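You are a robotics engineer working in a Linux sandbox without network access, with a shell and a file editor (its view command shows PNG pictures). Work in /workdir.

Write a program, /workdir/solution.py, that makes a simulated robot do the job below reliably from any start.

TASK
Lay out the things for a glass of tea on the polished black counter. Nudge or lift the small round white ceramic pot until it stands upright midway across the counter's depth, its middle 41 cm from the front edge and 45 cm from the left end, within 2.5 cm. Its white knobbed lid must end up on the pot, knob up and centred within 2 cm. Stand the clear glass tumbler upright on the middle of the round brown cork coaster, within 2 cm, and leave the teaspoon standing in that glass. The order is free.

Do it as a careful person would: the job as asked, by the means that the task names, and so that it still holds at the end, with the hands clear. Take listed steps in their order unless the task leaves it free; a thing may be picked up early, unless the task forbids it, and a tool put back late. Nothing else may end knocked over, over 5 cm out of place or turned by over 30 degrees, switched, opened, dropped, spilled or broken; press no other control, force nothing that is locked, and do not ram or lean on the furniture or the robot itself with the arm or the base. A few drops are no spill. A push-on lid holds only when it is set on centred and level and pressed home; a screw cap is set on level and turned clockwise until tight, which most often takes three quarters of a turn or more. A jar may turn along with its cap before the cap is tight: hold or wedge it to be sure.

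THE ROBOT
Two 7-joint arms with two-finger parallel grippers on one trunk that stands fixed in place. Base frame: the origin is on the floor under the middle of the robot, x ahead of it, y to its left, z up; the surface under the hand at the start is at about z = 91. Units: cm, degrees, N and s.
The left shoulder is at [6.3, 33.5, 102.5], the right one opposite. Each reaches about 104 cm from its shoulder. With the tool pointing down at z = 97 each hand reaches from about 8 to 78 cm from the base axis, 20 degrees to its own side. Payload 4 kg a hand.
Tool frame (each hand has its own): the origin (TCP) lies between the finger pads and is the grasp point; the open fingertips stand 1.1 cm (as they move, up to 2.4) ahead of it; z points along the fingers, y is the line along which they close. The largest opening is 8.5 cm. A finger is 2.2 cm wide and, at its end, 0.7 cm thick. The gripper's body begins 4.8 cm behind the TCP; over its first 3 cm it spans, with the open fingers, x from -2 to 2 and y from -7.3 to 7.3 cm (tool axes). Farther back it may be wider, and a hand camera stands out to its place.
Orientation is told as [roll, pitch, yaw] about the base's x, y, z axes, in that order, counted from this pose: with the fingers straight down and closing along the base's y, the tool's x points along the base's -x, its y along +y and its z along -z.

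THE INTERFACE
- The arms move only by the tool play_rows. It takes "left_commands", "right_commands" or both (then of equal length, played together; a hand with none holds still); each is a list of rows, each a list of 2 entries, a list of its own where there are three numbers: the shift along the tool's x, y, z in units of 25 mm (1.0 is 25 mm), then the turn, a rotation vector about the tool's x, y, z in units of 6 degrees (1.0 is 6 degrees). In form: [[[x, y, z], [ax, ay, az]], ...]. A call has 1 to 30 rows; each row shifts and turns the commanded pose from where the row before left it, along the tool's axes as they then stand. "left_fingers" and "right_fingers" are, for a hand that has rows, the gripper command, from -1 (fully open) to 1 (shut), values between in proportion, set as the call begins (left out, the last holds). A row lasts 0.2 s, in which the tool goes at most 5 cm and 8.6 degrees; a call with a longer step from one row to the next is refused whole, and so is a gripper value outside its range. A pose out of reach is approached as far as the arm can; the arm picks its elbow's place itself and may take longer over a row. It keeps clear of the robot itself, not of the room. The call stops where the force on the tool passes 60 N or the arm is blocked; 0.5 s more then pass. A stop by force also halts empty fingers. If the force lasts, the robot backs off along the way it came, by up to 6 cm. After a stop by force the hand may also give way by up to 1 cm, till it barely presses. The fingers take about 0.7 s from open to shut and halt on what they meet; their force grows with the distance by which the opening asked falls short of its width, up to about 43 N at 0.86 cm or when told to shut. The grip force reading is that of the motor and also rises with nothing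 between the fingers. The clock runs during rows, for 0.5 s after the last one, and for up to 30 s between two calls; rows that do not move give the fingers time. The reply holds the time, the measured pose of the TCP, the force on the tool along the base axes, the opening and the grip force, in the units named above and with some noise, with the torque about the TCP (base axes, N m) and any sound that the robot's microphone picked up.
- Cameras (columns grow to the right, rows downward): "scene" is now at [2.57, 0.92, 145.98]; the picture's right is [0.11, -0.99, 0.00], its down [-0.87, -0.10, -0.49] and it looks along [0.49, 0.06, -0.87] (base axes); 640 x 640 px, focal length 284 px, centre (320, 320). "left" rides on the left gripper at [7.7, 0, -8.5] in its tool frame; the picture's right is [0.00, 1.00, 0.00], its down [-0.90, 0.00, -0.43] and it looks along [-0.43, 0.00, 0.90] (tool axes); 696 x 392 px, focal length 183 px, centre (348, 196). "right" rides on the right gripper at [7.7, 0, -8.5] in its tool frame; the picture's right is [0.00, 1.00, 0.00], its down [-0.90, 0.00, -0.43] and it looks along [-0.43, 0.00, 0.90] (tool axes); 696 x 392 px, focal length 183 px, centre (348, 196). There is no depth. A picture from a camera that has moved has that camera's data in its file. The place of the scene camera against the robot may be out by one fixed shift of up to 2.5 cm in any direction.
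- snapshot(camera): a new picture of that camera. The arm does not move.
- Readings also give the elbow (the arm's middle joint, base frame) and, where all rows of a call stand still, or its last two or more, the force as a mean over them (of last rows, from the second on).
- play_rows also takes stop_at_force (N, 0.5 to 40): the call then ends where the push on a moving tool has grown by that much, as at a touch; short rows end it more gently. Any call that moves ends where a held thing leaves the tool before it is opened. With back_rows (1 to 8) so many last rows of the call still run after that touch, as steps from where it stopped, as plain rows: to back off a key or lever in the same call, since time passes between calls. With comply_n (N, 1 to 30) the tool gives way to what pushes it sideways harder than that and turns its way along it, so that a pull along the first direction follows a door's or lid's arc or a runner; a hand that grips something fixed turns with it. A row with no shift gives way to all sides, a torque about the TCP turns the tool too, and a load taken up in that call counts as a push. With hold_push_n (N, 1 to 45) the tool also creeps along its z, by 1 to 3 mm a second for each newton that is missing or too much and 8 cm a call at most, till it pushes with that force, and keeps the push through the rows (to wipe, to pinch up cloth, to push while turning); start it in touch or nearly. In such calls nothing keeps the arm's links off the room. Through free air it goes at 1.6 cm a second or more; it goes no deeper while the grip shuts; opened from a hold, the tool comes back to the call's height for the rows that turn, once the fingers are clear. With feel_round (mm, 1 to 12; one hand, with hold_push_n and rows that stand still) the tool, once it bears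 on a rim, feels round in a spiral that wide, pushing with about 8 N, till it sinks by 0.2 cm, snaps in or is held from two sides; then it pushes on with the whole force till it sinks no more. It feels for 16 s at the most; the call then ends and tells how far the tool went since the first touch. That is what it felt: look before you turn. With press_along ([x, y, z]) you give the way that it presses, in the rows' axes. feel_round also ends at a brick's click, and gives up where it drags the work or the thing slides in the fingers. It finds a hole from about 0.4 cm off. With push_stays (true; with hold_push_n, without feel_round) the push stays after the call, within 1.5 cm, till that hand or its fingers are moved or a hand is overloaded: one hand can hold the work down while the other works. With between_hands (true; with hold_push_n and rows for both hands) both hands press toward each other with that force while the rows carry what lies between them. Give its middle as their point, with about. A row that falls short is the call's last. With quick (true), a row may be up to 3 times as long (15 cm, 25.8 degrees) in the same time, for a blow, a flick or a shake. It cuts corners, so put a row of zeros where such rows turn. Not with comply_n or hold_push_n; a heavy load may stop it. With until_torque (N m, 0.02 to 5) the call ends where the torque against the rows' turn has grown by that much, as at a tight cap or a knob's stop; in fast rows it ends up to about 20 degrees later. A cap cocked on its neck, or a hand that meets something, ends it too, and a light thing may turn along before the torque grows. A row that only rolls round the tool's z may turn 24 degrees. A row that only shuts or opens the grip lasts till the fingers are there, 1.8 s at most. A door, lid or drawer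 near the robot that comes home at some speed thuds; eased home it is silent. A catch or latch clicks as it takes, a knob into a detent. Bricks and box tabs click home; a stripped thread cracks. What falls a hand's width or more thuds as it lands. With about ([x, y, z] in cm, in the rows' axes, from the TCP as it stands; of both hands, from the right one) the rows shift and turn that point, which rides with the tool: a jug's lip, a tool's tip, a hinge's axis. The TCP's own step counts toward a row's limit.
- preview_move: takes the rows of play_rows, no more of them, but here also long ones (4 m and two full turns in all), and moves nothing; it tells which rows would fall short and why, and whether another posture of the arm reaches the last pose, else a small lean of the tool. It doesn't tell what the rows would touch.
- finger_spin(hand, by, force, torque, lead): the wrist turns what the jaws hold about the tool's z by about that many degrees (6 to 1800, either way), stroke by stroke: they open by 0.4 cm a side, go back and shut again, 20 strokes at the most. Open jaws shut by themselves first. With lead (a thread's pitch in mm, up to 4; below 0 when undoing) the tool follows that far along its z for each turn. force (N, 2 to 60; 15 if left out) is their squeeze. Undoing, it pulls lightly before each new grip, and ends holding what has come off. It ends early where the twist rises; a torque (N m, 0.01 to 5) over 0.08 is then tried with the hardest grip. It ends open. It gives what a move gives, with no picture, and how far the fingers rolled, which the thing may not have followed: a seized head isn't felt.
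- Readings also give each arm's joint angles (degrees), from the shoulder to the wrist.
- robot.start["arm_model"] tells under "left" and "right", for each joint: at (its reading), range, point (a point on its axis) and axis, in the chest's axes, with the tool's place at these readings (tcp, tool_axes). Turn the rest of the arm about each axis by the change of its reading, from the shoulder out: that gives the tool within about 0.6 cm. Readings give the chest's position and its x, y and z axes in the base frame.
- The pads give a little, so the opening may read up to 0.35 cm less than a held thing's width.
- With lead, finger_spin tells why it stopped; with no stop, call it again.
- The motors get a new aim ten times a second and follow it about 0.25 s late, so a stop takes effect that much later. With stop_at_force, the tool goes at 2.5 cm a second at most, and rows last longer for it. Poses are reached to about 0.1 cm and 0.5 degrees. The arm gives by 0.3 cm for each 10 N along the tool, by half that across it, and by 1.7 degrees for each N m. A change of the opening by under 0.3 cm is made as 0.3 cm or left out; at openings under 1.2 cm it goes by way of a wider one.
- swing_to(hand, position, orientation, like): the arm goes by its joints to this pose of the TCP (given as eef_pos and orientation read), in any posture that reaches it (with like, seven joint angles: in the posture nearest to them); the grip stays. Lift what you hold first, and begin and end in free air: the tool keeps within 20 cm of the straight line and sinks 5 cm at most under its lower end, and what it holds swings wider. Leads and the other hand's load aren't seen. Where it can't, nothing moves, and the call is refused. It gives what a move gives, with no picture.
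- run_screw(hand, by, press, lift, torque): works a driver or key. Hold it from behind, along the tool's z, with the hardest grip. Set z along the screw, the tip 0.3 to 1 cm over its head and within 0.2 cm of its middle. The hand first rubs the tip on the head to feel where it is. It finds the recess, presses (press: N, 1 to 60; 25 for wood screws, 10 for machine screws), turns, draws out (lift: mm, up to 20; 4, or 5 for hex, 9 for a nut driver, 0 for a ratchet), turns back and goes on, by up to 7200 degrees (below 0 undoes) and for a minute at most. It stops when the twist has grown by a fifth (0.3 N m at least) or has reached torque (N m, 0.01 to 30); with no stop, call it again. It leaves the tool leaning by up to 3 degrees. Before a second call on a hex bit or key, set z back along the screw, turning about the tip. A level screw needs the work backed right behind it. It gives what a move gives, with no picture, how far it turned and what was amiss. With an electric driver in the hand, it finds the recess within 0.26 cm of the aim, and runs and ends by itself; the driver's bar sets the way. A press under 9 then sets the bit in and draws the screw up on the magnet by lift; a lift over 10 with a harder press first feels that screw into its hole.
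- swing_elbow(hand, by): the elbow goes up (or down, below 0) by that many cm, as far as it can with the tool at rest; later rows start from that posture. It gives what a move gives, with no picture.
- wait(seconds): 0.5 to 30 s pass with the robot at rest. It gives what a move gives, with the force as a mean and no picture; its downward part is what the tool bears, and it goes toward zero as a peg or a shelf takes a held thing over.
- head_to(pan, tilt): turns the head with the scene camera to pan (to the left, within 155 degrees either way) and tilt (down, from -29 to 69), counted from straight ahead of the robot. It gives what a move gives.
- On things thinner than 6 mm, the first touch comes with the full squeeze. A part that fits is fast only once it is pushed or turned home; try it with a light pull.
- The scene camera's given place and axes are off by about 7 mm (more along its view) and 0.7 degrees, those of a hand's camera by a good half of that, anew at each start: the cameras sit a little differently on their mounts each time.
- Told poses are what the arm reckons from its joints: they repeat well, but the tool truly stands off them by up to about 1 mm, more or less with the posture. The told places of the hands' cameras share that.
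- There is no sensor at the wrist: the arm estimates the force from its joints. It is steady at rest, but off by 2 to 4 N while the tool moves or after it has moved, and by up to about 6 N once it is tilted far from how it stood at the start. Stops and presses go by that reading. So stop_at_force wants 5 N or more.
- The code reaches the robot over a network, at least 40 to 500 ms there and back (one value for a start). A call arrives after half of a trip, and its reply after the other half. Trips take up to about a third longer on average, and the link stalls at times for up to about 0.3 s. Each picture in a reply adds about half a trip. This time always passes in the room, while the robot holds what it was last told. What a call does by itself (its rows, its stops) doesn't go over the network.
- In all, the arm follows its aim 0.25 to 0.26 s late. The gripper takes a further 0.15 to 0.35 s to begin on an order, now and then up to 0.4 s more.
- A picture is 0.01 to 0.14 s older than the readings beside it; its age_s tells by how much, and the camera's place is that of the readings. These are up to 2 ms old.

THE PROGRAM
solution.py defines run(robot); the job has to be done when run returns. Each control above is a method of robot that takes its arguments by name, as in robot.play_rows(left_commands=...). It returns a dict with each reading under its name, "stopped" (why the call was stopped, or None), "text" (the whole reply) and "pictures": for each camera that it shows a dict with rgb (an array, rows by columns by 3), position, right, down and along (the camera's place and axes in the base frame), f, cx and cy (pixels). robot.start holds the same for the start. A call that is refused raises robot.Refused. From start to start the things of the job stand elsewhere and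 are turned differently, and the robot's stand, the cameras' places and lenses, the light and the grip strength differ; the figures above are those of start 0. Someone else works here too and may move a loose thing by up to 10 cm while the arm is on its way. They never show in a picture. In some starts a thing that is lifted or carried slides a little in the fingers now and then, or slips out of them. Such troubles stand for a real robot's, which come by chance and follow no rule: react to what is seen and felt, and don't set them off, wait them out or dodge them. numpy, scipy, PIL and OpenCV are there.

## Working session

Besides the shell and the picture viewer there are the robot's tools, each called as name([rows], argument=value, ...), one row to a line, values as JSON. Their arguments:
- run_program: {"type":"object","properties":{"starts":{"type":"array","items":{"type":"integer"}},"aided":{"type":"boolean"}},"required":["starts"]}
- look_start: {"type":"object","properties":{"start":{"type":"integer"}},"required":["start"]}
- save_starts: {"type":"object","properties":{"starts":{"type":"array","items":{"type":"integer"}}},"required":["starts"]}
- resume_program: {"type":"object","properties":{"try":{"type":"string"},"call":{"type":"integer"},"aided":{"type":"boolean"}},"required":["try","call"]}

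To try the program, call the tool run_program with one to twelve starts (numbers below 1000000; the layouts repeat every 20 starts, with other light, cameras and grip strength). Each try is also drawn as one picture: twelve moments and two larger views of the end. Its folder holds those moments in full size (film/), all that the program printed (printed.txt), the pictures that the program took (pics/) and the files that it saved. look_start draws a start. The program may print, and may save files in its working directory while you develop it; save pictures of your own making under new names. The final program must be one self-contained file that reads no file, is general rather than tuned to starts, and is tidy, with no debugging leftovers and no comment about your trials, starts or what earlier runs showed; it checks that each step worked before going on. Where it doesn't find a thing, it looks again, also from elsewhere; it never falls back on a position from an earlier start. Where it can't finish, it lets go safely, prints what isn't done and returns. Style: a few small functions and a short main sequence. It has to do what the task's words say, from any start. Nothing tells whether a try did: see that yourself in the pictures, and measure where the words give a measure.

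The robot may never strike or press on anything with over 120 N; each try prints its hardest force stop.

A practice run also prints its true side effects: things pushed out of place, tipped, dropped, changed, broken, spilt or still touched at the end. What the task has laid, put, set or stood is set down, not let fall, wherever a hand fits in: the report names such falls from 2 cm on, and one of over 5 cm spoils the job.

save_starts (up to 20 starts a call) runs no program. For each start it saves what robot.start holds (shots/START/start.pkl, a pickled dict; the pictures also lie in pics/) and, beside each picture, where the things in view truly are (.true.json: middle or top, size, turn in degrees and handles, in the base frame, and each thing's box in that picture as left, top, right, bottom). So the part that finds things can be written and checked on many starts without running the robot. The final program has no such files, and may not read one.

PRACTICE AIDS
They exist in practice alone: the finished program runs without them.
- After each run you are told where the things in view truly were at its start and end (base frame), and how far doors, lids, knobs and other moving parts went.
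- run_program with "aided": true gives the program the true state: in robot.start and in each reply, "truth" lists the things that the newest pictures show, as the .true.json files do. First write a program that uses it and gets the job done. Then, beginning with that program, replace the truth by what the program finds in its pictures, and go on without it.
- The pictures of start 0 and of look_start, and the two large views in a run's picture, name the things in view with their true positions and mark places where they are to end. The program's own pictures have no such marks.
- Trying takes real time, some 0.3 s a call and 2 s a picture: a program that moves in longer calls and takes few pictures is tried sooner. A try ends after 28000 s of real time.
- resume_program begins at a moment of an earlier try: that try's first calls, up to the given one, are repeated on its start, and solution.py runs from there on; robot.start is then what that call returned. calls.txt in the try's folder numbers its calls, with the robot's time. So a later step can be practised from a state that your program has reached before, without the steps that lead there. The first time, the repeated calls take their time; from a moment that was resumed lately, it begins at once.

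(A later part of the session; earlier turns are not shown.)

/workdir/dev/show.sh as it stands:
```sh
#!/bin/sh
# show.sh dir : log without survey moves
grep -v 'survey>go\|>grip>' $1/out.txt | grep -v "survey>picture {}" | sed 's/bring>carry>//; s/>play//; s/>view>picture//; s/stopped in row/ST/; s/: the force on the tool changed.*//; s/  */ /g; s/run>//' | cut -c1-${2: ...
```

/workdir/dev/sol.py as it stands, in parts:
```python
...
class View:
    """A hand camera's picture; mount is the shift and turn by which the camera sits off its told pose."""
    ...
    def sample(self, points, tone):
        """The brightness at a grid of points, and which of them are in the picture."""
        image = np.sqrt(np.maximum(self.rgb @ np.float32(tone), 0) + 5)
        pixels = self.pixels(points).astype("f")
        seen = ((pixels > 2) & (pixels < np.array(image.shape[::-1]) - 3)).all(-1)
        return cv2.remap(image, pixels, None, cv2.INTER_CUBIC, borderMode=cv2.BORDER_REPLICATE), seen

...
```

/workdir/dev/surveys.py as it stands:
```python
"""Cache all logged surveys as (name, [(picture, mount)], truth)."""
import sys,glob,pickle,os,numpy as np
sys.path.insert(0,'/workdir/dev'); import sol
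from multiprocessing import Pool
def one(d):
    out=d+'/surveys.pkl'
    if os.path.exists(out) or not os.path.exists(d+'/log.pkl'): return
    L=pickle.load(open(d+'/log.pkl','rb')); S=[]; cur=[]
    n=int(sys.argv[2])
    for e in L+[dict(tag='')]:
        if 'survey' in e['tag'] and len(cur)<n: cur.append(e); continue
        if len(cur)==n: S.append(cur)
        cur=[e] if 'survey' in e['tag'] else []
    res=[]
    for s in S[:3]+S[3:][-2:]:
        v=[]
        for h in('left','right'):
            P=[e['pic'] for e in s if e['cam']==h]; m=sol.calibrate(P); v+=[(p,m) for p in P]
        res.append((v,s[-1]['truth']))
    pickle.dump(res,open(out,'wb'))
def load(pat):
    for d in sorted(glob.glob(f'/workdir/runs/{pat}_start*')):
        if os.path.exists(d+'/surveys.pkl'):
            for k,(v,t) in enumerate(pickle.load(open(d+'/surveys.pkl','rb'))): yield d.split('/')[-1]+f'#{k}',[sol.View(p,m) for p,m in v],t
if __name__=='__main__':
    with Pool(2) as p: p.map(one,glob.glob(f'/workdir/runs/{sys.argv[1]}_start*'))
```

View /workdir/pics/sheet.png

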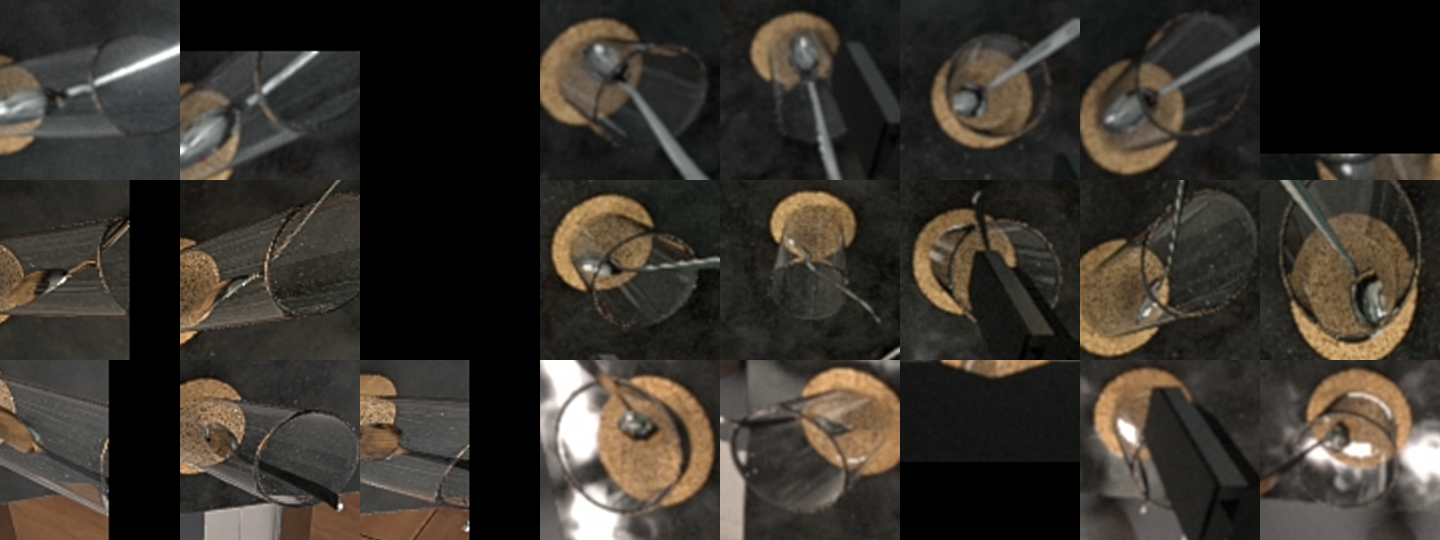

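```bash
cd /workdir && cat > dev/t_lean3.py <<'E'
import sys,os,pickle; sys.path.insert(0,'/workdir/dev')
import surveys, sol, numpy as np, cv2
from sol import *
D=[x for p in('010','012','014') for x in surveys.load(p)]
L=pickle.load(open('runs/014_start67/log.pkl','rb')); t67=[t for n,v,t in D if n=='014_start67#4'][0]; m67=pickle.load(open('runs/014_start67/surveys.pkl','rb'))[-1][0]
M={'left':m67[0][1],'right':m67[-1][1]}
for a in (45,55,65,75,85,95): D.append((f'67@{a}',[View(e['pic'],M[e['cam']]) for e in L[a:a+10]],t67))
def score(views,g,slopes,lo,hi,w,top,tone,clip,both,r0=3.3):
    hd=np.radians(np.arange(0,360,2.))[:,None]; s=np.linspace(lo,hi,25)
    P=np.vstack([np.stack([g[0]+(r0+s*np.cos(a))*np.cos(hd),g[1]+(r0+s*np.cos(a))*np.sin(hd),g[2]+9.2+s*np.sin(a)+0*hd],-1) for a in np.radians(slopes)])
    S=[]
    for v in views:
        side=np.cross(P-v.position,np.gradient(P,axis=1)); side*=w/np.linalg.norm(side,axis=-1,keepdims=True)
        (a,sn),(b,_),(c,_)=(v.sample(P+k*side,tone) for k in(0,1,-1))
        up=(sn*np.clip(a-np.maximum(b,c),0,clip)).mean(1)/clip; dn=(sn*np.clip(np.minimum(b,c)-a,0,clip)).mean(1)/clip
        S.append({0:up,1:np.maximum(up,dn),2:up+dn,3:abs(up-dn)}[both])
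    S=np.sort(S,0); sc=S[-top:].mean(0)
    return sc.max(),slopes[sc.argmax()//180]
def test(*a,**k):
    pos=[];neg=[];steep=[]
    for name,views,t in D:
        g=np.array(t['tumbler']['centre'])-[0,0,4.6]; sp=t['teaspoon']
        s,sl=score(views,g,*a,**k)
        (neg if sp['centre'][2]<95 else steep if sp['tilt']>100 else pos).append(round(float(s),2))
        if sp['tilt']>100 and sp['centre'][2]>95: last=sl
    print(a,k,'pos',sorted(pos)[:3],np.median(pos),'steep',sorted(steep),last,'neg',sorted(neg)[-4:],np.median(neg),flush=True)
if __name__=='__main__':
  for a in eval(sys.argv[1]): test(*a)
E
cd /workdir && python3 dev/t_lean3.py "[((45,),-4.4,4,.9,3,BLUE,1,0),((45,60,75),-4,4,.9,3,BLUE,1,1),((45,60,75),-4,4,.9,3,BLUE,1,3),((45,60,75),-3,4.5,.9,3,BLUE,1,1),((45,60,75),-3,4.5,.9,4,BLUE,1,1),((45,60,75),-3,4.5,.9,3,BLUE,.5,1),((45,60,75),-3,4.5,.7,3,BLUE,.5,3),((45,60,70,80),-3,4.5,.8,4,BLUE,.6,3),((45,60,75),-3,4.5,.9,5,BLUE,.6,1)]"
```

```text
((45,), -4.4, 4, 0.9, 3, (0, 0, 1), 1, 0) {} pos [0.71, 0.72, 0.72] 0.945 steep [0.35, 0.37, 0.37, 0.38, 0.42, 0.43, 0.43, 0.43] 45 neg [0.43, 0.45, 0.47, 0.49] 0.31
((45, 60, 75), -4, 4, 0.9, 3, (0, 0, 1), 1, 1) {} pos [0.74, 0.75, 0.76] 0.955 steep [0.66, 0.67, 0.68, 0.71, 0.83, 0.84, 0.86, 0.86] 75 neg [0.61, 0.62, 0.63, 0.63] 0.47
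((45, 60, 75), -4, 4, 0.9, 3, (0, 0, 1), 1, 3) {} pos [0.64, 0.69, 0.72] 0.945 steep [0.64, 0.65, 0.65, 0.69, 0.79, 0.8, 0.81, 0.84] 75 neg [0.59, 0.59, 0.6, 0.61] 0.42
((45, 60, 75), -3, 4.5, 0.9, 3, (0, 0, 1), 1, 1) {} pos [0.72, 0.74, 0.76] 0.98 steep [0.74, 0.77, 0.78, 0.81, 0.91, 0.91, 0.93, 0.94] 75 neg [0.6, 0.61, 0.62, 0.62] 0.48
((45, 60, 75), -3, 4.5, 0.9, 4, (0, 0, 1), 1, 1) {} pos [0.54, 0.59, 0.59] 0.91 steep [0.65, 0.68, 0.72, 0.74, 0.81, 0.82, 0.84, 0.84] 75 neg [0.51, 0.52, 0.52, 0.52] 0.41
((45, 60, 75), -3, 4.5, 0.9, 3, (0, 0, 1), 0.5, 1) {} pos [0.74, 0.77, 0.79] 0.99 steep [0.75, 0.82, 0.84, 0.89, 0.94, 0.94, 0.96, 0.97] 75 neg [0.69, 0.7, 0.71, 0.72] 0.57
((45, 60, 75), -3, 4.5, 0.7, 3, (0, 0, 1), 0.5, 3) {} pos [0.67, 0.73, 0.73] 0.98 steep [0.75, 0.77, 0.78, 0.88, 0.91, 0.94, 0.94, 0.95] 75 neg [0.62, 0.64, 0.67, 0.71] 0.51
((45, 60, 70, 80), -3, 4.5, 0.8, 4, (0, 0, 1), 0.6, 3) {} pos [0.5, 0.54, 0.55] 0.92 steep [0.64, 0.68, 0.74, 0.79, 0.82, 0.85, 0.86, 0.92] 80 neg [0.54, 0.54, 0.55, 0.57] 0.455
((45, 60, 75), -3, 4.5, 0.9, 5, (0, 0, 1), 0.6, 1) {} pos [0.44, 0.48, 0.52] 0.835 steep [0.62, 0.7, 0.7, 0.72, 0.74, 0.79, 0.8, 0.83] 75 neg [0.53, 0.53, 0.53, 0.53] 0.43
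```

```bash
cd /workdir && sed -i 's/^D=\[x for p in(.010.,/D=[x for p in(/' dev/t_lean3.py && (python3 dev/t_lean3.py "[((45,60,75),-3,4.5,.9,3,BLUE,1,1),((45,60,75),-3,4.5,.9,4,BLUE,1,1),((45,60,75),-3,4.5,.9,3,BLUE,1.5,1),((45,60,75),-2,4.5,.9,3,BLUE,1,1),((45,75),-3,4.5,.9,3,BLUE,1,1),((45,60,75),-3,5,.9,3,BLUE,1,1)]" &  python3 dev/t_lean3.py "[((45,60,75),-3,4.5,.9,3,GREY,1,1),((45,60,75),-3,4.5,1.1,3,BLUE,1,1),((45,60,75),-3,4.5,.9,3,BLUE,1,1,3.5),((45,55,65,75),-3,4.5,.9,4,BLUE,1,1),((45,60,75),-3,4.5,.9,4,BLUE,1,3),((45,60,75),-3,4.5,.9,4,BLUE,1,2)]"; wait)
```

```text
((45, 60, 75), -3, 4.5, 0.9, 3, (0, 0, 1), 1, 1) {} pos [0.72, 0.76, 0.86] 1.0 steep [0.74, 0.77, 0.78, 0.81, 0.91, 0.91, 0.93, 0.94] 75 neg [0.6, 0.61, 0.62, 0.62] 0.49
((45, 60, 75), -3, 4.5, 0.9, 3, (0.3, 0.5, 0.2), 1, 1) {} pos [0.72, 0.76, 0.85] 0.99 steep [0.72, 0.74, 0.75, 0.77, 0.9, 0.9, 0.93, 0.94] 75 neg [0.6, 0.61, 0.61, 0.64] 0.495
((45, 60, 75), -3, 4.5, 0.9, 4, (0, 0, 1), 1, 1) {} pos [0.54, 0.59, 0.8] 0.96 steep [0.65, 0.68, 0.72, 0.74, 0.81, 0.82, 0.84, 0.84] 75 neg [0.51, 0.52, 0.52, 0.52] 0.435
((45, 60, 75), -3, 4.5, 1.1, 3, (0, 0, 1), 1, 1) {} pos [0.74, 0.77, 0.87] 1.0 steep [0.72, 0.77, 0.78, 0.79, 0.9, 0.91, 0.94, 0.95] 75 neg [0.64, 0.65, 0.66, 0.67] 0.525
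((45, 60, 75), -3, 4.5, 0.9, 3, (0, 0, 1), 1.5, 1) {} pos [0.7, 0.74, 0.81] 0.99 steep [0.7, 0.72, 0.72, 0.73, 0.87, 0.88, 0.9, 0.91] 75 neg [0.51, 0.51, 0.53, 0.54] 0.42
((45, 60, 75), -3, 4.5, 0.9, 3, (0, 0, 1), 1, 1, 3.5) {} pos [0.71, 0.75, 0.76] 0.99 steep [0.74, 0.82, 0.88, 0.91, 0.92, 0.93, 0.93, 0.94] 75 neg [0.57, 0.6, 0.6, 0.71] 0.49
((45, 60, 75), -2, 4.5, 0.9, 3, (0, 0, 1), 1, 1) {} pos [0.74, 0.83, 0.89] 1.0 steep [0.77, 0.81, 0.82, 0.82, 0.92, 0.92, 0.96, 0.96] 75 neg [0.61, 0.66, 0.66, 0.66] 0.505
((45, 55, 65, 75), -3, 4.5, 0.9, 4, (0, 0, 1), 1, 1) {} pos [0.54, 0.6, 0.8] 0.97 steep [0.65, 0.68, 0.72, 0.74, 0.81, 0.82, 0.84, 0.84] 75 neg [0.51, 0.52, 0.52, 0.66] 0.44
((45, 75), -3, 4.5, 0.9, 3, (0, 0, 1), 1, 1) {} pos [0.72, 0.75, 0.86] 1.0 steep [0.74, 0.77, 0.78, 0.81, 0.91, 0.91, 0.93, 0.94] 75 neg [0.58, 0.61, 0.62, 0.62] 0.48
((45, 60, 75), -3, 4.5, 0.9, 4, (0, 0, 1), 1, 3) {} pos [0.52, 0.53, 0.78] 0.96 steep [0.65, 0.67, 0.72, 0.73, 0.8, 0.82, 0.84, 0.84] 75 neg [0.45, 0.46, 0.48, 0.48] 0.395
((45, 60, 75), -3, 5, 0.9, 3, (0, 0, 1), 1, 1) {} pos [0.69, 0.73, 0.81] 0.97 steep [0.72, 0.75, 0.78, 0.79, 0.87, 0.92, 0.92, 0.92] 75 neg [0.58, 0.6, 0.6, 0.61] 0.475
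((45, 60, 75), -3, 4.5, 0.9, 4, (0, 0, 1), 1, 2) {} pos [0.56, 0.67, 0.83] 0.96 steep [0.69, 0.7, 0.72, 0.77, 0.82, 0.84, 0.84, 0.85] 75 neg [0.59, 0.6, 0.61, 0.62] 0.525
```

```bash
cd /workdir && grep -h "find pot" runs/01[24]*/out.txt | awk -F']' '{print $2}' | sort -k1,1n | awk '{printf "%s/%s/%s  ",$1,$2,$3}'; echo; grep -h "find lid" runs/01[24]*/out.txt | awk -F']' '{print $2}' | sort -k1,1n | awk '{printf "%s/%s  ",$1,$2}'; echo; grep -h "find glass" runs/01[24]*/out.txt | awk -F']' '{print $2}' | sort -k1,1n | awk '{printf "%s/%s  ",$1,$2}'; echo;  grep -h "find spoon" runs/01[24]*/out.txt | awk -F']' '{print $2}' | sort -k1,1n | awk '{printf "%s/%s  ",$1,$2}'; echo; grep "find pot\|find lid" runs/014_start62/out.txt runs/014_start69/out.txt; grep -n "confirm glass" runs/014_start67/out.txt; dev/show.sh runs/014_start67 | sed -n 8,30p
```

```text
0.63/1.22/-1.56  0.96/1.63/-1.55  1.02/1.36/-0.86  1.08/1.45/-0.86  1.09/1.53/-1.26  1.1/1.27/-0.42  1.1/1.46/-1.55  1.12/1.47/-1.43  1.12/1.67/-1.32  1.14/1.6/-1.13  1.14/1.71/-1.29  1.16/1.75/-1.32  1.2/1.51/-1.0  1.21/1.47/-0.99  1.21/1.48/-0.76  1.23/1.73/-1.31  1.31/1.59/-1.13  1.33/1.58/-0.75  1.33/1.82/-1.67  1.36/1.5/-0.8  1.36/1.83/-1.21  1.38/1.69/-0.97  1.39/1.63/-0.93  1.39/1.89/-1.19  1.41/1.66/-1.06  1.43/1.73/-0.94  1.45/1.78/-0.8  1.45/1.78/-0.93  1.47/1.79/-1.03  1.48/1.84/-1.06  1.49/1.76/-0.96  1.49/1.87/-1.11  1.54/1.85/-0.75  1.55/1.88/-0.95  1.81/1.35/3.05  2.05/1.31/3.89  2.12/1.09/3.39  2.5/1.27/4.53  2.58/1.19/4.6  2.61/1.07/5.02  2.64/1.32/4.81  2.66/1.41/4.63  2.67/1.08/5.1  2.69/1.57/5.36  2.72/1.27/4.8  2.76/1.17/5.17  2.78/1.4/5.55  2.78/1.5/5.21  2.81/1.38/5.24  2.87/1.22/5.17  2.87/1.48/5.25  2.93/1.28/5.28  2.96/1.55/5.62  3.0/1.47/5.51  3.01/1.21/4.88  3.02/1.26/5.2  3.05/1.29/5.37  3.06/1.29/5.67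  3.09/1.28/5.6  3.1/1.36/5.41  3.17/1.8/5.77  3.2/1.52/5.7  
0.57/1.58  0.58/1.85  0.59/1.89  0.6/1.71  0.6/1.78  0.62/1.91  0.62/2.21  0.63/1.85  0.63/1.95  0.63/2.24  0.64/1.85  0.64/2.01  0.64/2.08  0.65/1.99  0.65/2.06  0.65/2.11  0.65/2.29  0.66/1.52  0.67/2.08  0.67/2.32  0.69/1.83  0.69/1.99  0.69/2.14  0.69/2.18  0.69/2.31  0.7/1.82  0.7/2.16  0.7/2.28  0.71/2.22  0.72/2.12  0.74/2.31  0.76/2.15  0.76/2.28  0.78/2.04  1.39/  1.49/  1.71/  1.77/  1.83/  1.83/  1.85/  1.93/  1.94/  1.99/  2.02/  2.04/  2.04/  2.05/  2.06/  2.11/  2.11/  2.12/  2.15/  2.18/  2.21/  2.26/  2.31/  2.31/  2.32/  2.35/  2.37/  2.43/  
0.78/1.38  0.92/1.58  0.93/1.75  1.0/1.82  1.03/2.0  1.11/2.02  1.14/2.08  1.14/2.24  1.15/1.87  1.15/2.02  1.19/1.85  1.2/1.8  1.22/2.06  1.23/2.41  1.25/2.13  1.25/2.52  1.28/2.35  1.3/1.99  1.3/2.1  1.31/2.16  1.31/2.33  1.33/2.43  1.34/2.65  1.39/2.41  1.4/2.27  1.41/2.22  1.41/2.63  1.44/0.9  1.45/2.9  1.48/2.45  1.52/2.49  1.56/0.47  1.56/2.37  1.59/0.89  1.68/2.66  1.68/2.8  1.69/2.99  1.7/0.65  1.7/2.64  1.71/3.12  1.72/2.59  1.76/3.16  1.77/0.77  1.78/0.52  1.83/0.48  1.91/0.64  1.95/0.35  1.95/0.54  1.97/0.59  2.0/0.79  2.01/0.3  2.02/0.75  2.11/0.63  2.18/0.47  2.2/0.78  2.24/0.61  2.26/0.15  2.37/0.47  2.44/0.55  2.45/0.79  2.51/0.56  2.71/0.71  
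0.76/1.56  0.76/1.72  0.81/1.71  0.81/1.71  0.82/1.43  0.82/1.5  0.83/1.32  0.86/1.6  0.87/1.7  0.92/1.72  0.97/1.8  0.97/1.81  0.98/1.68  0.99/1.82  1.0/0.63  1.0/0.72  1.0/1.62  1.02/0.78  1.04/1.43  1.05/1.78  1.06/0.82  1.06/1.72  1.07/1.8  1.08/0.72  1.13/0.62  1.13/0.75  1.4/0.47  1.4/0.49  1.47/0.49  1.49/0.57  1.52/0.72  1.53/0.5  1.53/0.52  1.57/0.46  1.58/0.51  1.61/0.86  1.64/0.53  1.68/0.54  1.71/0.38  1.76/0.64  1.8/0.45  1.82/0.47  1.82/0.63  1.83/0.45  1.87/0.63  1.89/0.69  1.95/0.58  1.98/0.73  2.03/0.57  2.07/0.77  2.12/0.52  2.13/0.74  2.14/0.48  2.16/0.38  2.17/0.35  2.19/0.56  2.2/0.75  2.22/0.55  2.27/0.57  2.27/0.6  2.31/0.75  2.52/0.55  
runs/014_start62/out.txt:  find pot [61.01 -6.85 91.    0.    0.  ] 2.05 1.31 3.89
runs/014_start62/out.txt:  find lid [40.2  7.  91.   0.   0. ] 2.04
runs/014_start62/out.txt:  find pot [74.24  9.53 91.    0.    0.  ] 1.81 1.35 3.05
runs/014_start62/out.txt:  find lid [ 4.131e+01 -7.000e-02  9.100e+01  0.000e+00  0.000e+00] 1.85
runs/014_start62/out.txt:  find pot [74.23  9.38 91.    0.    0.  ] 0.63 1.22 -1.56
runs/014_start62/out.txt:  find lid [74.23  9.38 96.8   0.    0.  ] 0.66 1.52
runs/014_start69/out.txt:  find pot [53.29  9.23 91.    0.    0.  ] 2.76 1.17 5.17
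runs/014_start69/out.txt:  find lid [33.02 -4.54 91.    0.    0.  ] 1.49
runs/014_start69/out.txt:  find pot [53.29  9.35 91.    0.    0.  ] 2.67 1.08 5.1
runs/014_start69/out.txt:  find lid [33.01 -4.55 91.    0.    0.  ] 1.39
runs/014_start69/out.txt:  find pot [69.52  9.36 91.    0.    0.  ] 1.39 1.63 -0.93
runs/014_start69/out.txt:  find lid [69.53  9.37 96.8   0.    0.  ] 0.64 2.01
runs/014_start69/out.txt:  find pot [69.5  9.4 91.   0.   0. ] 1.36 1.5 -0.8
runs/014_start69/out.txt:  find lid [69.5  9.4 96.8  0.   0. ] 0.58 1.85
35:  confirm glass [ 34.23 -14.18  91.     0.     0.  ] [-1.3 -1.3  0.   0.   0. ] 0.76
73:  confirm glass [44.75 -9.98 91.    0.    0.  ] [ 0.   -0.02  0.    0.    0.  ] 2.18
90:  confirm glass [ 32.97 -28.48  91.6   15.     0.  ] [-0.05  0.06  0.    0.    0.  ] 1.6
199:  confirm glass [ 33.09 -28.59  91.6    0.     0.  ] [0.11 0.05 0.   0.   0.  ] 1.28
 find spoon [ 29.68 35.18 91. 212. 0. ] 1.95 0.58
 plan glass coaster 1.5 right (0, 10) [ 35.5 -12.9 91. 30. 0. ] [ 33.3 -28.4 91.6 0. 0. ]
 way [[37.0, 25.0, 118.0, 3.0, -0.0], [38.0, 29.0, 118.0, 2.0, -0.0], [38.0, 33.0, 118.0, 0.0, 0.0], [38.0, 33.0, 118.0, 0.0, 0.0]] [16.5 29.2 3.7 20.8 16.3 17.9 10.2 13.5 70.3 3.9 3. ]
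 [44] l park>travel>go n=5 p=[37.98, 32.98, 118.01] q67=[98.2, 0.3] ely=33.4 F=[-1.5, -1.9, -1.3] o=8.51 
 way [[37.0, -32.0, 118.0, -3.0, -0.0], [36.0, -20.0, 112.0, 19.0, 6.0], [36.0, -13.0, 106.0, 30.0, 10.0], [36.0, -13.0, 104.0, 30.0, 10.0]] [17.1 17.4 3.7 11.7 17.9 15.5 76.4 59.4 29.7 2.5 
 [49] r pick>travel>go n=9 p=[35.65, -12.75, 104.28] q67=[61.9, -6.0] ely=-33.19 F=[-0.6, 2.0, 0.9] o=8.51 
 pic 13 r pick {'mbler': ([42.1, -10.7, 95.6], 0)}
 confirm glass [ 34.23 -14.18 91. 0. 0. ] [-1.3 -1.3 0. 0. 0. ] 0.76
Looking again: the glass is not seen where it should be
 way [[38.0, 33.0, 118.0, 0.0, -0.0], [31.0, 23.0, 118.0, -68.0, -7.0], [43.0, 25.0, 118.0, -101.0, 0.0], [43.0, 25.0, 118.0, -101.0, 0.0]] [13.3 28.1 2.4 20.8 7.7 16.3 6.7 13.5 64.8 2.4 3. 
 [53] l survey>travel>go n=17 p=[42.59, 25.07, 118.04] q67=[98.9, 89.3] ely=32.09 F=[-0.6, -2.0, -1.4] o=8.51 
 pic 14 l survey>picture {'mbler': ([44.7, -10.0, 95.6], 0)}
 way [[36.0, -13.0, 105.0, 30.0, 10.0], [38.0, -17.0, 112.0, 43.0, 9.0], [43.0, -33.0, 118.0, 101.0, 0.0], [43.0, -33.0, 118.0, 101.0, 0.0]] [14. 17.5 3.6 11.7 6.2 15.5 76.4 59.4 29.7 2.5 3.
 [59] r survey>travel>go n=13 p=[42.67, -33.14, 118.01] q67=[98.9, 102.8] ely=-33.19 F=[-0.7, 1.0, 1.7] o=8.51 
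 find coaster [ 33.27 -28.44 91. 0. 0. ] 2.7
 find pot [51.42 14.2 91. 0. 0. ] 3.09 1.28 5.6
 find lid [28.1 15.61 91. 0. 0. ] 1.83
 find glass [44.75 -9.96 91. 0. 0. ] 2.44 0.55
 find spoon [ 29.68 35.15 91. 212. 0. ] 1.83 0.45
 plan glass coaster 1.0 right (0, 0) [ 44.8 -10. 91. 30. 0. ] [ 33.3 -28.4 91.6 15. 0. ]
 way [[37.0, 25.0, 118.0, 7.0, -0.0], [37.0, 29.0, 118.0, 4.0, 1.0], [38.0, 33.0, 118.0, 0.0, 0.0], [38.0, 33.0, 118.0, 0.0, 0.0]] [16.5 28.7 3.7 20.4 16. 17.7 10.1 13.4 70.6 4. 3. ]
 [98] l park>travel>go n=5 p=[37.98, 33.06, 118.09] q67=[98.2, 0.8] ely=33.3 F=[0.7, -1.0, -1.8] o=8.51 
 way [[37.0, -33.0, 118.0, -6.0, 0.0], [42.0, -18.0, 113.0, 16.0, 0.0], [45.0, -10.0, 107.0, 30.0, 0.0], [45.0, -10.0, 104.0, 30.0, 0.0]] [15.8 28.5 3.8 15.6 17.7 17.9 69.6 55.7 26. 2.5 3. ]
```

```bash
cd /workdir && python3 - <<'E'
import pickle,glob,numpy as np
for s in range(20):
    st=pickle.load(open(f'shots/{s}/start.pkl','rb')); print(s,np.round(st['left_joint angles']).astype(int),np.round(st['left_elbow']).astype(int),np.round(st['right_joint angles']).astype(int),np.round(st['right_elbow']).astype(int))
for d in sorted(glob.glob('runs/014_start6[0-3]')):
    st=pickle.load(open(d+'/log.pkl','rb'))[0]['rep']; print(d,np.round(st['left_joint angles']).astype(int),np.round(st['left_elbow']).astype(int),np.round(st['right_joint angles']).astype(int))
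E
grep -n "49[0-9]\.\|48[0-9]\." runs/014_start67/calls.txt | cut -c1-150 | head -20; head -5 runs/014_start67/calls.txt | cut -c1-200
```

```text
0 [ 29  26 -11  49   5 106 142] [ 22  25 140] [106 -20  67  76  20 111 147] [ 11 -46 142]
1 [ 31   0   4  72   0 108 152] [  6  34 145] [ 35   7   0  78   0  94 144] [ 11 -30 144]
2 [  4  16 -30  74   8  92 147] [ 17  33 143] [-42  10 -67  82   9  94 157] [ 10 -38 144]
3 [  3   8 -19  78   3  94 158] [ 12  33 144] [ 33   8  -3  68   0 104 144] [ 11 -30 144]
4 [ 29   5  -5  75   0 100 146] [ 10  32 144] [-13  14 -45  79  10  91 149] [ 15 -36 143]
5 [ 38   9   1  74   0  96 143] [ 12  29 144] [ 40  -1  12  78   0 103 152] [  6 -34 145]
6 [ 32   8  -5  70   1 102 144] [ 11  30 144] [ 30   3  -1  72   0 105 149] [  8 -32 144]
7 [ 25   4  -8  76   0 101 147] [  9  32 145] [ 35   9  -2  73   0  98 143] [ 12 -30 144]
8 [ 30   2   0  74   0 104 150] [  8  33 144] [ 11   4 -23  81   1  95 147] [  9 -33 145]
9 [ 10  18 -27  71   8  93 145] [ 19  31 142] [ 39  -1  10  77   0 103 152] [  6 -34 145]
10 [-14  11 -41  81   7  90 153] [ 13  36 144] [ 36   8  -1  77   0  95 143] [ 11 -30 144]
11 [ 32   2   2  79   0  99 150] [  7  33 145] [ 32   4   0  71   0 105 148] [  9 -32 144]
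12 [ 34   5   1  72   0 103 147] [ 10  31 144] [  1  15 -32  76   8  91 148] [ 17 -34 143]
13 [ 37  13  -5  68   1  98 139] [ 14  28 143] [110 -27  63  84  25 107 138] [ 13 -50 140]
14 [-12  13 -42  80   8  91 151] [ 14  36 144] [ 33   7  -2  74   0  99 144] [ 11 -30 144]
15 [  8  20 -32  70  10  93 143] [ 20  32 142] [-34  14 -68  78  13  96 149] [ 14 -39 143]
16 [ 23   6 -13  78   1  96 144] [ 10  32 144] [-32  14 -64  83  13  91 148] [ 14 -39 143]
17 [ -5  16 -40  76  10  92 146] [ 17  35 143] [ 28   0  -1  81   0  99 151] [  6 -34 145]
18 [ -4  13 -34  79   7  91 151] [ 15  34 144] [-45  22 -87  85  22  94 140] [ 16 -44 142]
19 [ 12   6 -25  81   3  94 143] [ 10  33 144] [ 31   3   1  72   0 105 150] [  8 -32 144]
runs/014_start60 [ 38  13  -3  76   1  91 139] [ 14  28 144] [ 75  -5  44  80   3 104 150]
runs/014_start61 [-42  22 -86  84  22  94 139] [ 17  44 142] [ 35   9  -2  74   0  98 143]
runs/014_start62 [ 37  12  -2  74   0  94 140] [ 13  28 144] [121 -29  70  85  28 104 133]
runs/014_start63 [  2   6 -16  85   2  89 162] [ 10  33 144] [ 27  24 -12  61   5  96 142]
229:229 480.5 s play_rows
230:230 480.7 s snapshot
231:231 484.2 s play_rows
232:232 484.4 s snapshot
233:233 486.5 s play_rows
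234:234 486.8 s snapshot
235:235 489.6 s play_rows
236:236 489.8 s snapshot
237:237 492.0 s play_rows
238:238 492.3 s snapshot
239:239 493.7 s swing_elbow
240:240 497.0 s play_rows
241:241 497.3 s snapshot
242:242 499.4 s play_rows
243:243 499.6 s snapshot
1 0.9 s swing_elbow
2 3.9 s play_rows
3 4.2 s snapshot
4 7.3 s play_rows
5 7.5 s snapshot
```

```bash
cd /workdir && cat > solution.py <<'E'
import numpy as np
def run(robot):
    r=robot.start
    for k in range(2):
      for h in('left','right'):
        q=np.array(r[h+'_joint angles']); print(h,r['clock'],q,r[h+'_elbow'],r[h+'_eef_pos'])
        if abs(q[2])<12: continue
        like=[q[0]-q[2],q[1]*np.cos(np.radians(q[2])),0,q[3],0,q[5],q[6]]
        try: r=robot.swing_to(hand=h,position=r[h+'_eef_pos'],orientation=r[h+'_orientation'],like=[float(x) for x in like])
        except robot.Refused as e: print('refused',e); continue
        print('  ->',r['clock'],r[h+'_joint angles'],r[h+'_elbow'],r[h+'_eef_pos'],r['stopped'],r['text'][:200].replace('\n',' | '))
E
```

```text
(no output)
```

run_program(starts=[61,62], aided=true)

```text
start 61: the program ran to its end; ended at 5 s after 1 calls; force stops 0; side effects: none; picture: runs/015_start61/film.png
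truly, at the start (base frame, cm): sugar bowl middle [38.5, 8.8, 94.2], turned 167.0 degrees; granite counter top [62.0, -40.0, 91.0], turned -90.0 degrees; sugar bowl lid middle [29.7, 22.7, 92.8], turned 97.0 degrees; tumbler middle [34.8, -4.6, 95.6], turned -165.0 degrees; coaster middle [55.3, -25.7, 91.3], turned 24.0 degrees; teaspoon middle [34.2, 41.5, 91.8], turned 101.0 degrees; glass top [34.8, -4.6, 92.2], turned -165.0 degrees; mortar middle [49.9, 36.0, 95.5], turned -90.0 degrees; pestle middle [51.9, 47.5, 92.9], turned -2.0 degrees; top drawer middle [47.2, 24.0, 77.9], slid to 0.0 (shut 0.0, open 47.5); grinder dial middle [70.2, -16.9, 98.2], turned to 0.0 degrees (shut 0.0, open 144.0); grinder jar lid middle [77.9, -13.3, 117.2], turned 115.0 degrees; grinder jar middle [76.9, -11.1, 110.9], turned 115.0 degrees
truly, at the end (base frame, cm): sugar bowl middle [38.5, 8.8, 94.2], turned 167.0 degrees; granite counter top [62.0, -40.0, 91.0], turned -90.0 degrees; sugar bowl lid middle [29.7, 22.7, 92.8], turned 97.0 degrees; tumbler middle [34.8, -4.6, 95.6], turned -165.0 degrees; coaster middle [55.3, -25.7, 91.3], turned 24.0 degrees; teaspoon middle [34.2, 41.5, 91.8], turned 101.0 degrees; glass top [34.8, -4.6, 92.2], turned -165.0 degrees; mortar middle [49.9, 36.0, 95.5], turned -90.0 degrees; pestle middle [51.9, 47.5, 92.9], turned -2.0 degrees; top drawer middle [47.2, 24.0, 77.9], slid to 0.0 (shut 0.0, open 47.5); grinder dial middle [70.2, -16.9, 98.2], turned to 0.0 degrees (shut 0.0, open 144.0); grinder jar lid middle [77.9, -13.3, 117.2], turned 115.0 degrees; grinder jar middle [76.9, -11.1, 110.9], turned 115.0 degrees
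truly, parts that move: top drawer slides from 0 (shut) to 475 (open) mm: 0 at the start, 0 to 0 on the way, 0 at the end; grinder dial turns from 0 (shut) to 144 (open) degrees: 0 at the start, 0 to 0 on the way, 0 at the end
left 0.0 [-42.5  22.5 -85.9  83.9  22.5  94.  138.6] [16.71, 44.29, 141.6] [39.78, 23.12, 113.1]
  -> 4.8 [14.3, 5.3, -1.8, 85.2, 0.0, 89.6, 164.1] [9.88, 32.6, 144.41] [39.79, 23.14, 113.16] None clock: 4.8 | left_eef_pos: [39.79, 23.14, 113.16] | left_orientation: [-0.1, 0.2, -0.2] | left_ft_force: [-0.5, -0.6, 1.1] | left_ft_torque: [0.09, -0.29, -0.17] | left_opening: 8.51 | left_finger_force: 0.1 | left
right 4.8 [ 34.9   8.9  -2.   73.6   0.3  97.6 143.1] [11.6, -29.7, 144.1] [36.14, -10.51, 117.25]
left 4.8 [ 14.3   5.3  -1.8  85.2   0.   89.6 164.1] [9.88, 32.6, 144.41] [39.79, 23.14, 113.16]
right 4.8 [ 34.9   8.9  -2.   73.6   0.3  97.6 143.1] [11.6, -29.7, 144.1] [36.14, -10.51, 117.25]

start 62: the program ran to its end; ended at 7 s after 2 calls; force stops 0; side effects: none; picture: runs/015_start62/film.png
truly, at the start (base frame, cm): sugar bowl middle [61.1, -6.7, 94.2], turned -163.0 degrees; granite counter top [72.0, -40.0, 91.0], turned -90.0 degrees; sugar bowl lid middle [40.2, 7.1, 92.8], turned -14.0 degrees; tumbler middle [38.8, -32.6, 95.6], turned -2.0 degrees; coaster middle [66.6, -22.8, 91.3], turned -125.0 degrees; teaspoon middle [43.9, 24.0, 91.8], turned -165.0 degrees; glass top [38.8, -32.6, 92.2], turned -2.0 degrees; mortar middle [69.0, 31.2, 95.5], turned -90.0 degrees
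truly, at the end (base frame, cm): sugar bowl middle [61.1, -6.7, 94.2], turned -163.0 degrees; granite counter top [72.0, -40.0, 91.0], turned -90.0 degrees; sugar bowl lid middle [40.2, 7.1, 92.8], turned -14.0 degrees; tumbler middle [38.8, -32.6, 95.6], turned -2.0 degrees; coaster middle [66.6, -22.8, 91.3], turned -125.0 degrees; teaspoon middle [43.9, 24.0, 91.8], turned -165.0 degrees; glass top [38.8, -32.6, 92.2], turned -2.0 degrees; mortar middle [69.0, 31.2, 95.5], turned -90.0 degrees
left 0.0 [ 37.4  11.8  -2.4  73.8   0.5  94.4 140.4] [13.19, 28.21, 143.69] [36.85, 7.71, 115.14]
right 0.0 [121.2 -28.6  69.8  84.6  27.6 104.3 133.4] [17.0, -49.32, 139.68] [37.4, -26.76, 116.81]
  -> 5.4 [30.6, 0.6, 19.9, 83.7, -0.1, 96.0, 169.5] [6.9, -33.2, 144.62] [37.33, -26.74, 116.74] None clock: 5.4 | left_eef_pos: [36.84, 7.71, 115.14] | left_orientation: [0.0, 0.0, 0.0] | left_ft_force: [-0.3, 0.7, 0.7] | left_ft_torque: [-0.06, 0.04, -0.05] | left_opening: 8.51 | left_finger_force: 0.0 | left_joi
left 5.4 [ 37.4  11.8  -2.4  73.8   0.5  94.4 140.4] [13.19, 28.21, 143.69] [36.84, 7.71, 115.14]
right 5.4 [ 3.060e+01  6.000e-01  1.990e+01  8.370e+01 -1.000e-01  9.600e+01
  1.695e+02] [6.9, -33.2, 144.62] [37.33, -26.74, 116.74]
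  -> 7.0 [30.6, 0.6, 19.8, 83.7, -0.1, 96.0, 169.4] [6.79, -33.2, 144.6] [37.34, -26.73, 116.75] None clock: 7.0 | left_eef_pos: [36.85, 7.71, 115.14] | left_orientation: [0.0, 0.1, 0.0] | left_ft_force: [-0.1, 0.6, 0.7] | left_ft_torque: [-0.05, 0.05, -0.04] | left_opening: 8.51 | left_finger_force: 0.0 | left_joi
```

```bash
cd /workdir && grep -H -B3 "^  \[.*held thing left" runs/01[024]*/out.txt | grep -v "^--" | sed 's/runs\///; s/\/out.txt//; s/bring>carry>//; s/>play//; s/F=\[[^]]*\]//; s/q67=\[[^]]*\]//; s/: the held.*//; s/  */ /g' | grep -v " way \|grip" | cut -c1-160
```

```text
010_start40- [75] l place>go n=4 p=[40.45, -11.42, 100.77] ely=12.82 o=7.64 
010_start40: [77] l place>travel>go n=21 p=[47.86, -3.2, 100.69] ely=16.5 o=2.6 stopped in row 7 (left hand)
010_start40- [132] l pick>feel n=12 p=[44.4, -6.37, 97.66] ely=14.8 o=8.49 
010_start40- [133] l pick>go n=1 p=[44.4, -6.36, 97.71] ely=14.8 o=8.49 
010_start40: [137] l place>go n=4 p=[44.38, -6.33, 100.61] ely=15.4 o=3.96 stopped in row 4 (left hand)
010_start40: [138] l give_up_load>back_off>go n=3 p=[44.41, -6.35, 101.03] ely=15.4 o=0.0 stopped in row 1 (left hand)
010_start42- [253] l pick>feel n=12 p=[46.28, 16.74, 93.57] ely=30.1 o=2.99 stopped in row 12 (left hand): the force on the tool changed by as much as was asked
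010_start42- [254] l pick>go n=1 p=[46.25, 16.73, 93.72] ely=30.12 o=2.99 
010_start42: [258] l place>go n=4 p=[46.24, 16.69, 96.82] ely=30.09 o=0.0 stopped in row 4 (left hand)
010_start42- [321] l place>go n=4 p=[47.63, 16.89, 96.43] ely=30.21 o=0.86 
010_start42: [324] l place>travel>go n=24 p=[57.1, 0.79, 100.34] ely=19.71 o=0.0 stopped in row 12 (left hand)
010_start42- [603] r pick>feel n=12 p=[56.89, 1.88, 93.58] ely=-16.2 o=2.99 
010_start42- [604] r pick>go n=1 p=[56.89, 1.88, 93.58] ely=-16.2 o=2.99 
010_start42: [607] r place>go n=4 p=[56.84, 1.81, 96.59] ely=-16.21 o=0.0 stopped in row 4 (right hand)
010_start43- [82] l place>go n=4 p=[51.66, 3.43, 100.84] ely=28.2 o=7.8 
010_start43: [85] l place>travel>go n=12 p=[62.61, 7.35, 100.53] ely=27.6 o=0.0 stopped in row 8 (left hand)
010_start46- [142] l place>go n=4 p=[36.54, 6.25, 96.83] ely=26.11 o=0.9 
010_start46: [145] l place>travel>go n=24 p=[40.83, -5.62, 100.43] ely=20.08 o=0.0 stopped in row 10 (left hand)
012_start51- [178] l place>go n=4 p=[40.6, 25.55, 96.5] ely=29.2 o=0.2 
012_start51: [178] l place>travel>go n=26 p=[40.62, 25.55, 96.47] ely=29.2 o=0.0 stopped in row 1 (left hand)
012_start52- [212] l bring>set_aside>carry>place>go n=4 p=[41.67, 46.3, 96.61] ely=35.02 o=0.83 
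012_start52: [216] l bring>set_aside>carry>place>travel>go n=25 p=[44.09, 24.6, 96.24] ely=27.8 o=0.0 stopped in row 13 (left hand)
012_start54- [54] r place>go n=4 p=[37.12, -5.08, 102.33] ely=-34.2 o=7.95 
012_start54: [57] r place>travel>go n=28 p=[42.92, -13.06, 102.37] ely=-33.19 o=0.32 stopped in row 7 (right hand)
012_start56- [196] r place>go n=4 p=[41.38, -14.0, 96.73] ely=-27.7 o=0.84 
012_start56: [200] r place>travel>go n=27 p=[48.75, -16.65, 99.64] ely=-29.19 o=0.0 stopped in row 12 (right hand)
012_start56- [267] r pick>feel n=13 p=[48.43, -14.22, 93.56] ely=-24.01 o=2.96 stopped in row 13 (right hand): the force on the tool changed by as much as was a
012_start56- [268] r pick>go n=1 p=[48.42, -14.2, 93.69] ely=-23.99 o=2.96 
012_start56: [272] r place>go n=4 p=[48.46, -14.21, 96.66] ely=-24.4 o=0.0 stopped in row 4 (right hand)
012_start56: [273] r give_up_load>back_off>go n=3 p=[48.58, -13.98, 97.73] ely=-24.4 o=0.0 stopped in row 1 (right hand)
012_start57- [49] r place>go n=4 p=[40.8, -33.1, 102.18] ely=-26.29 o=7.87 
012_start57: [51] r place>travel>go n=14 p=[49.18, -32.74, 102.86] ely=-21.09 o=3.46 stopped in row 6 (right hand)
014_start66- [132] l pick>feel n=12 p=[36.8, 6.4, 93.56] ely=25.2 o=3.04 stopped in row 12 (left hand): the force on the tool changed by as much as was asked; t
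014_start66- [133] l pick>go n=1 p=[36.83, 6.41, 93.68] ely=25.51 o=3.04 
014_start66: [137] l place>go n=4 p=[36.84, 6.42, 96.69] ely=26.52 o=0.0 stopped in row 4 (left hand)
014_start67- [205] l place>go n=4 p=[32.46, 36.8, 96.72] ely=32.3 o=0.85 
014_start67: [212] l place>travel>go n=30 p=[35.89, -10.67, 111.29] ely=24.6 o=0.0 stopped in row 29 (left hand)
014_start69- [80] l pick>feel n=12 p=[53.31, 9.42, 97.71] ely=22.3 o=8.51 
014_start69- [81] l pick>go n=1 p=[53.32, 9.34, 97.76] ely=22.3 o=8.51 
014_start69: [85] l place>go n=4 p=[53.26, 9.38, 100.73] ely=22.8 o=1.31 stopped in row 4 (left hand)
014_start69- [211] l place>go n=4 p=[37.13, 26.34, 96.75] ely=30.82 o=0.83 
014_start69: [218] l place>travel>go n=30 p=[41.63, -24.43, 108.16] ely=9.91 o=0.0 stopped in row 29 (left hand)
```

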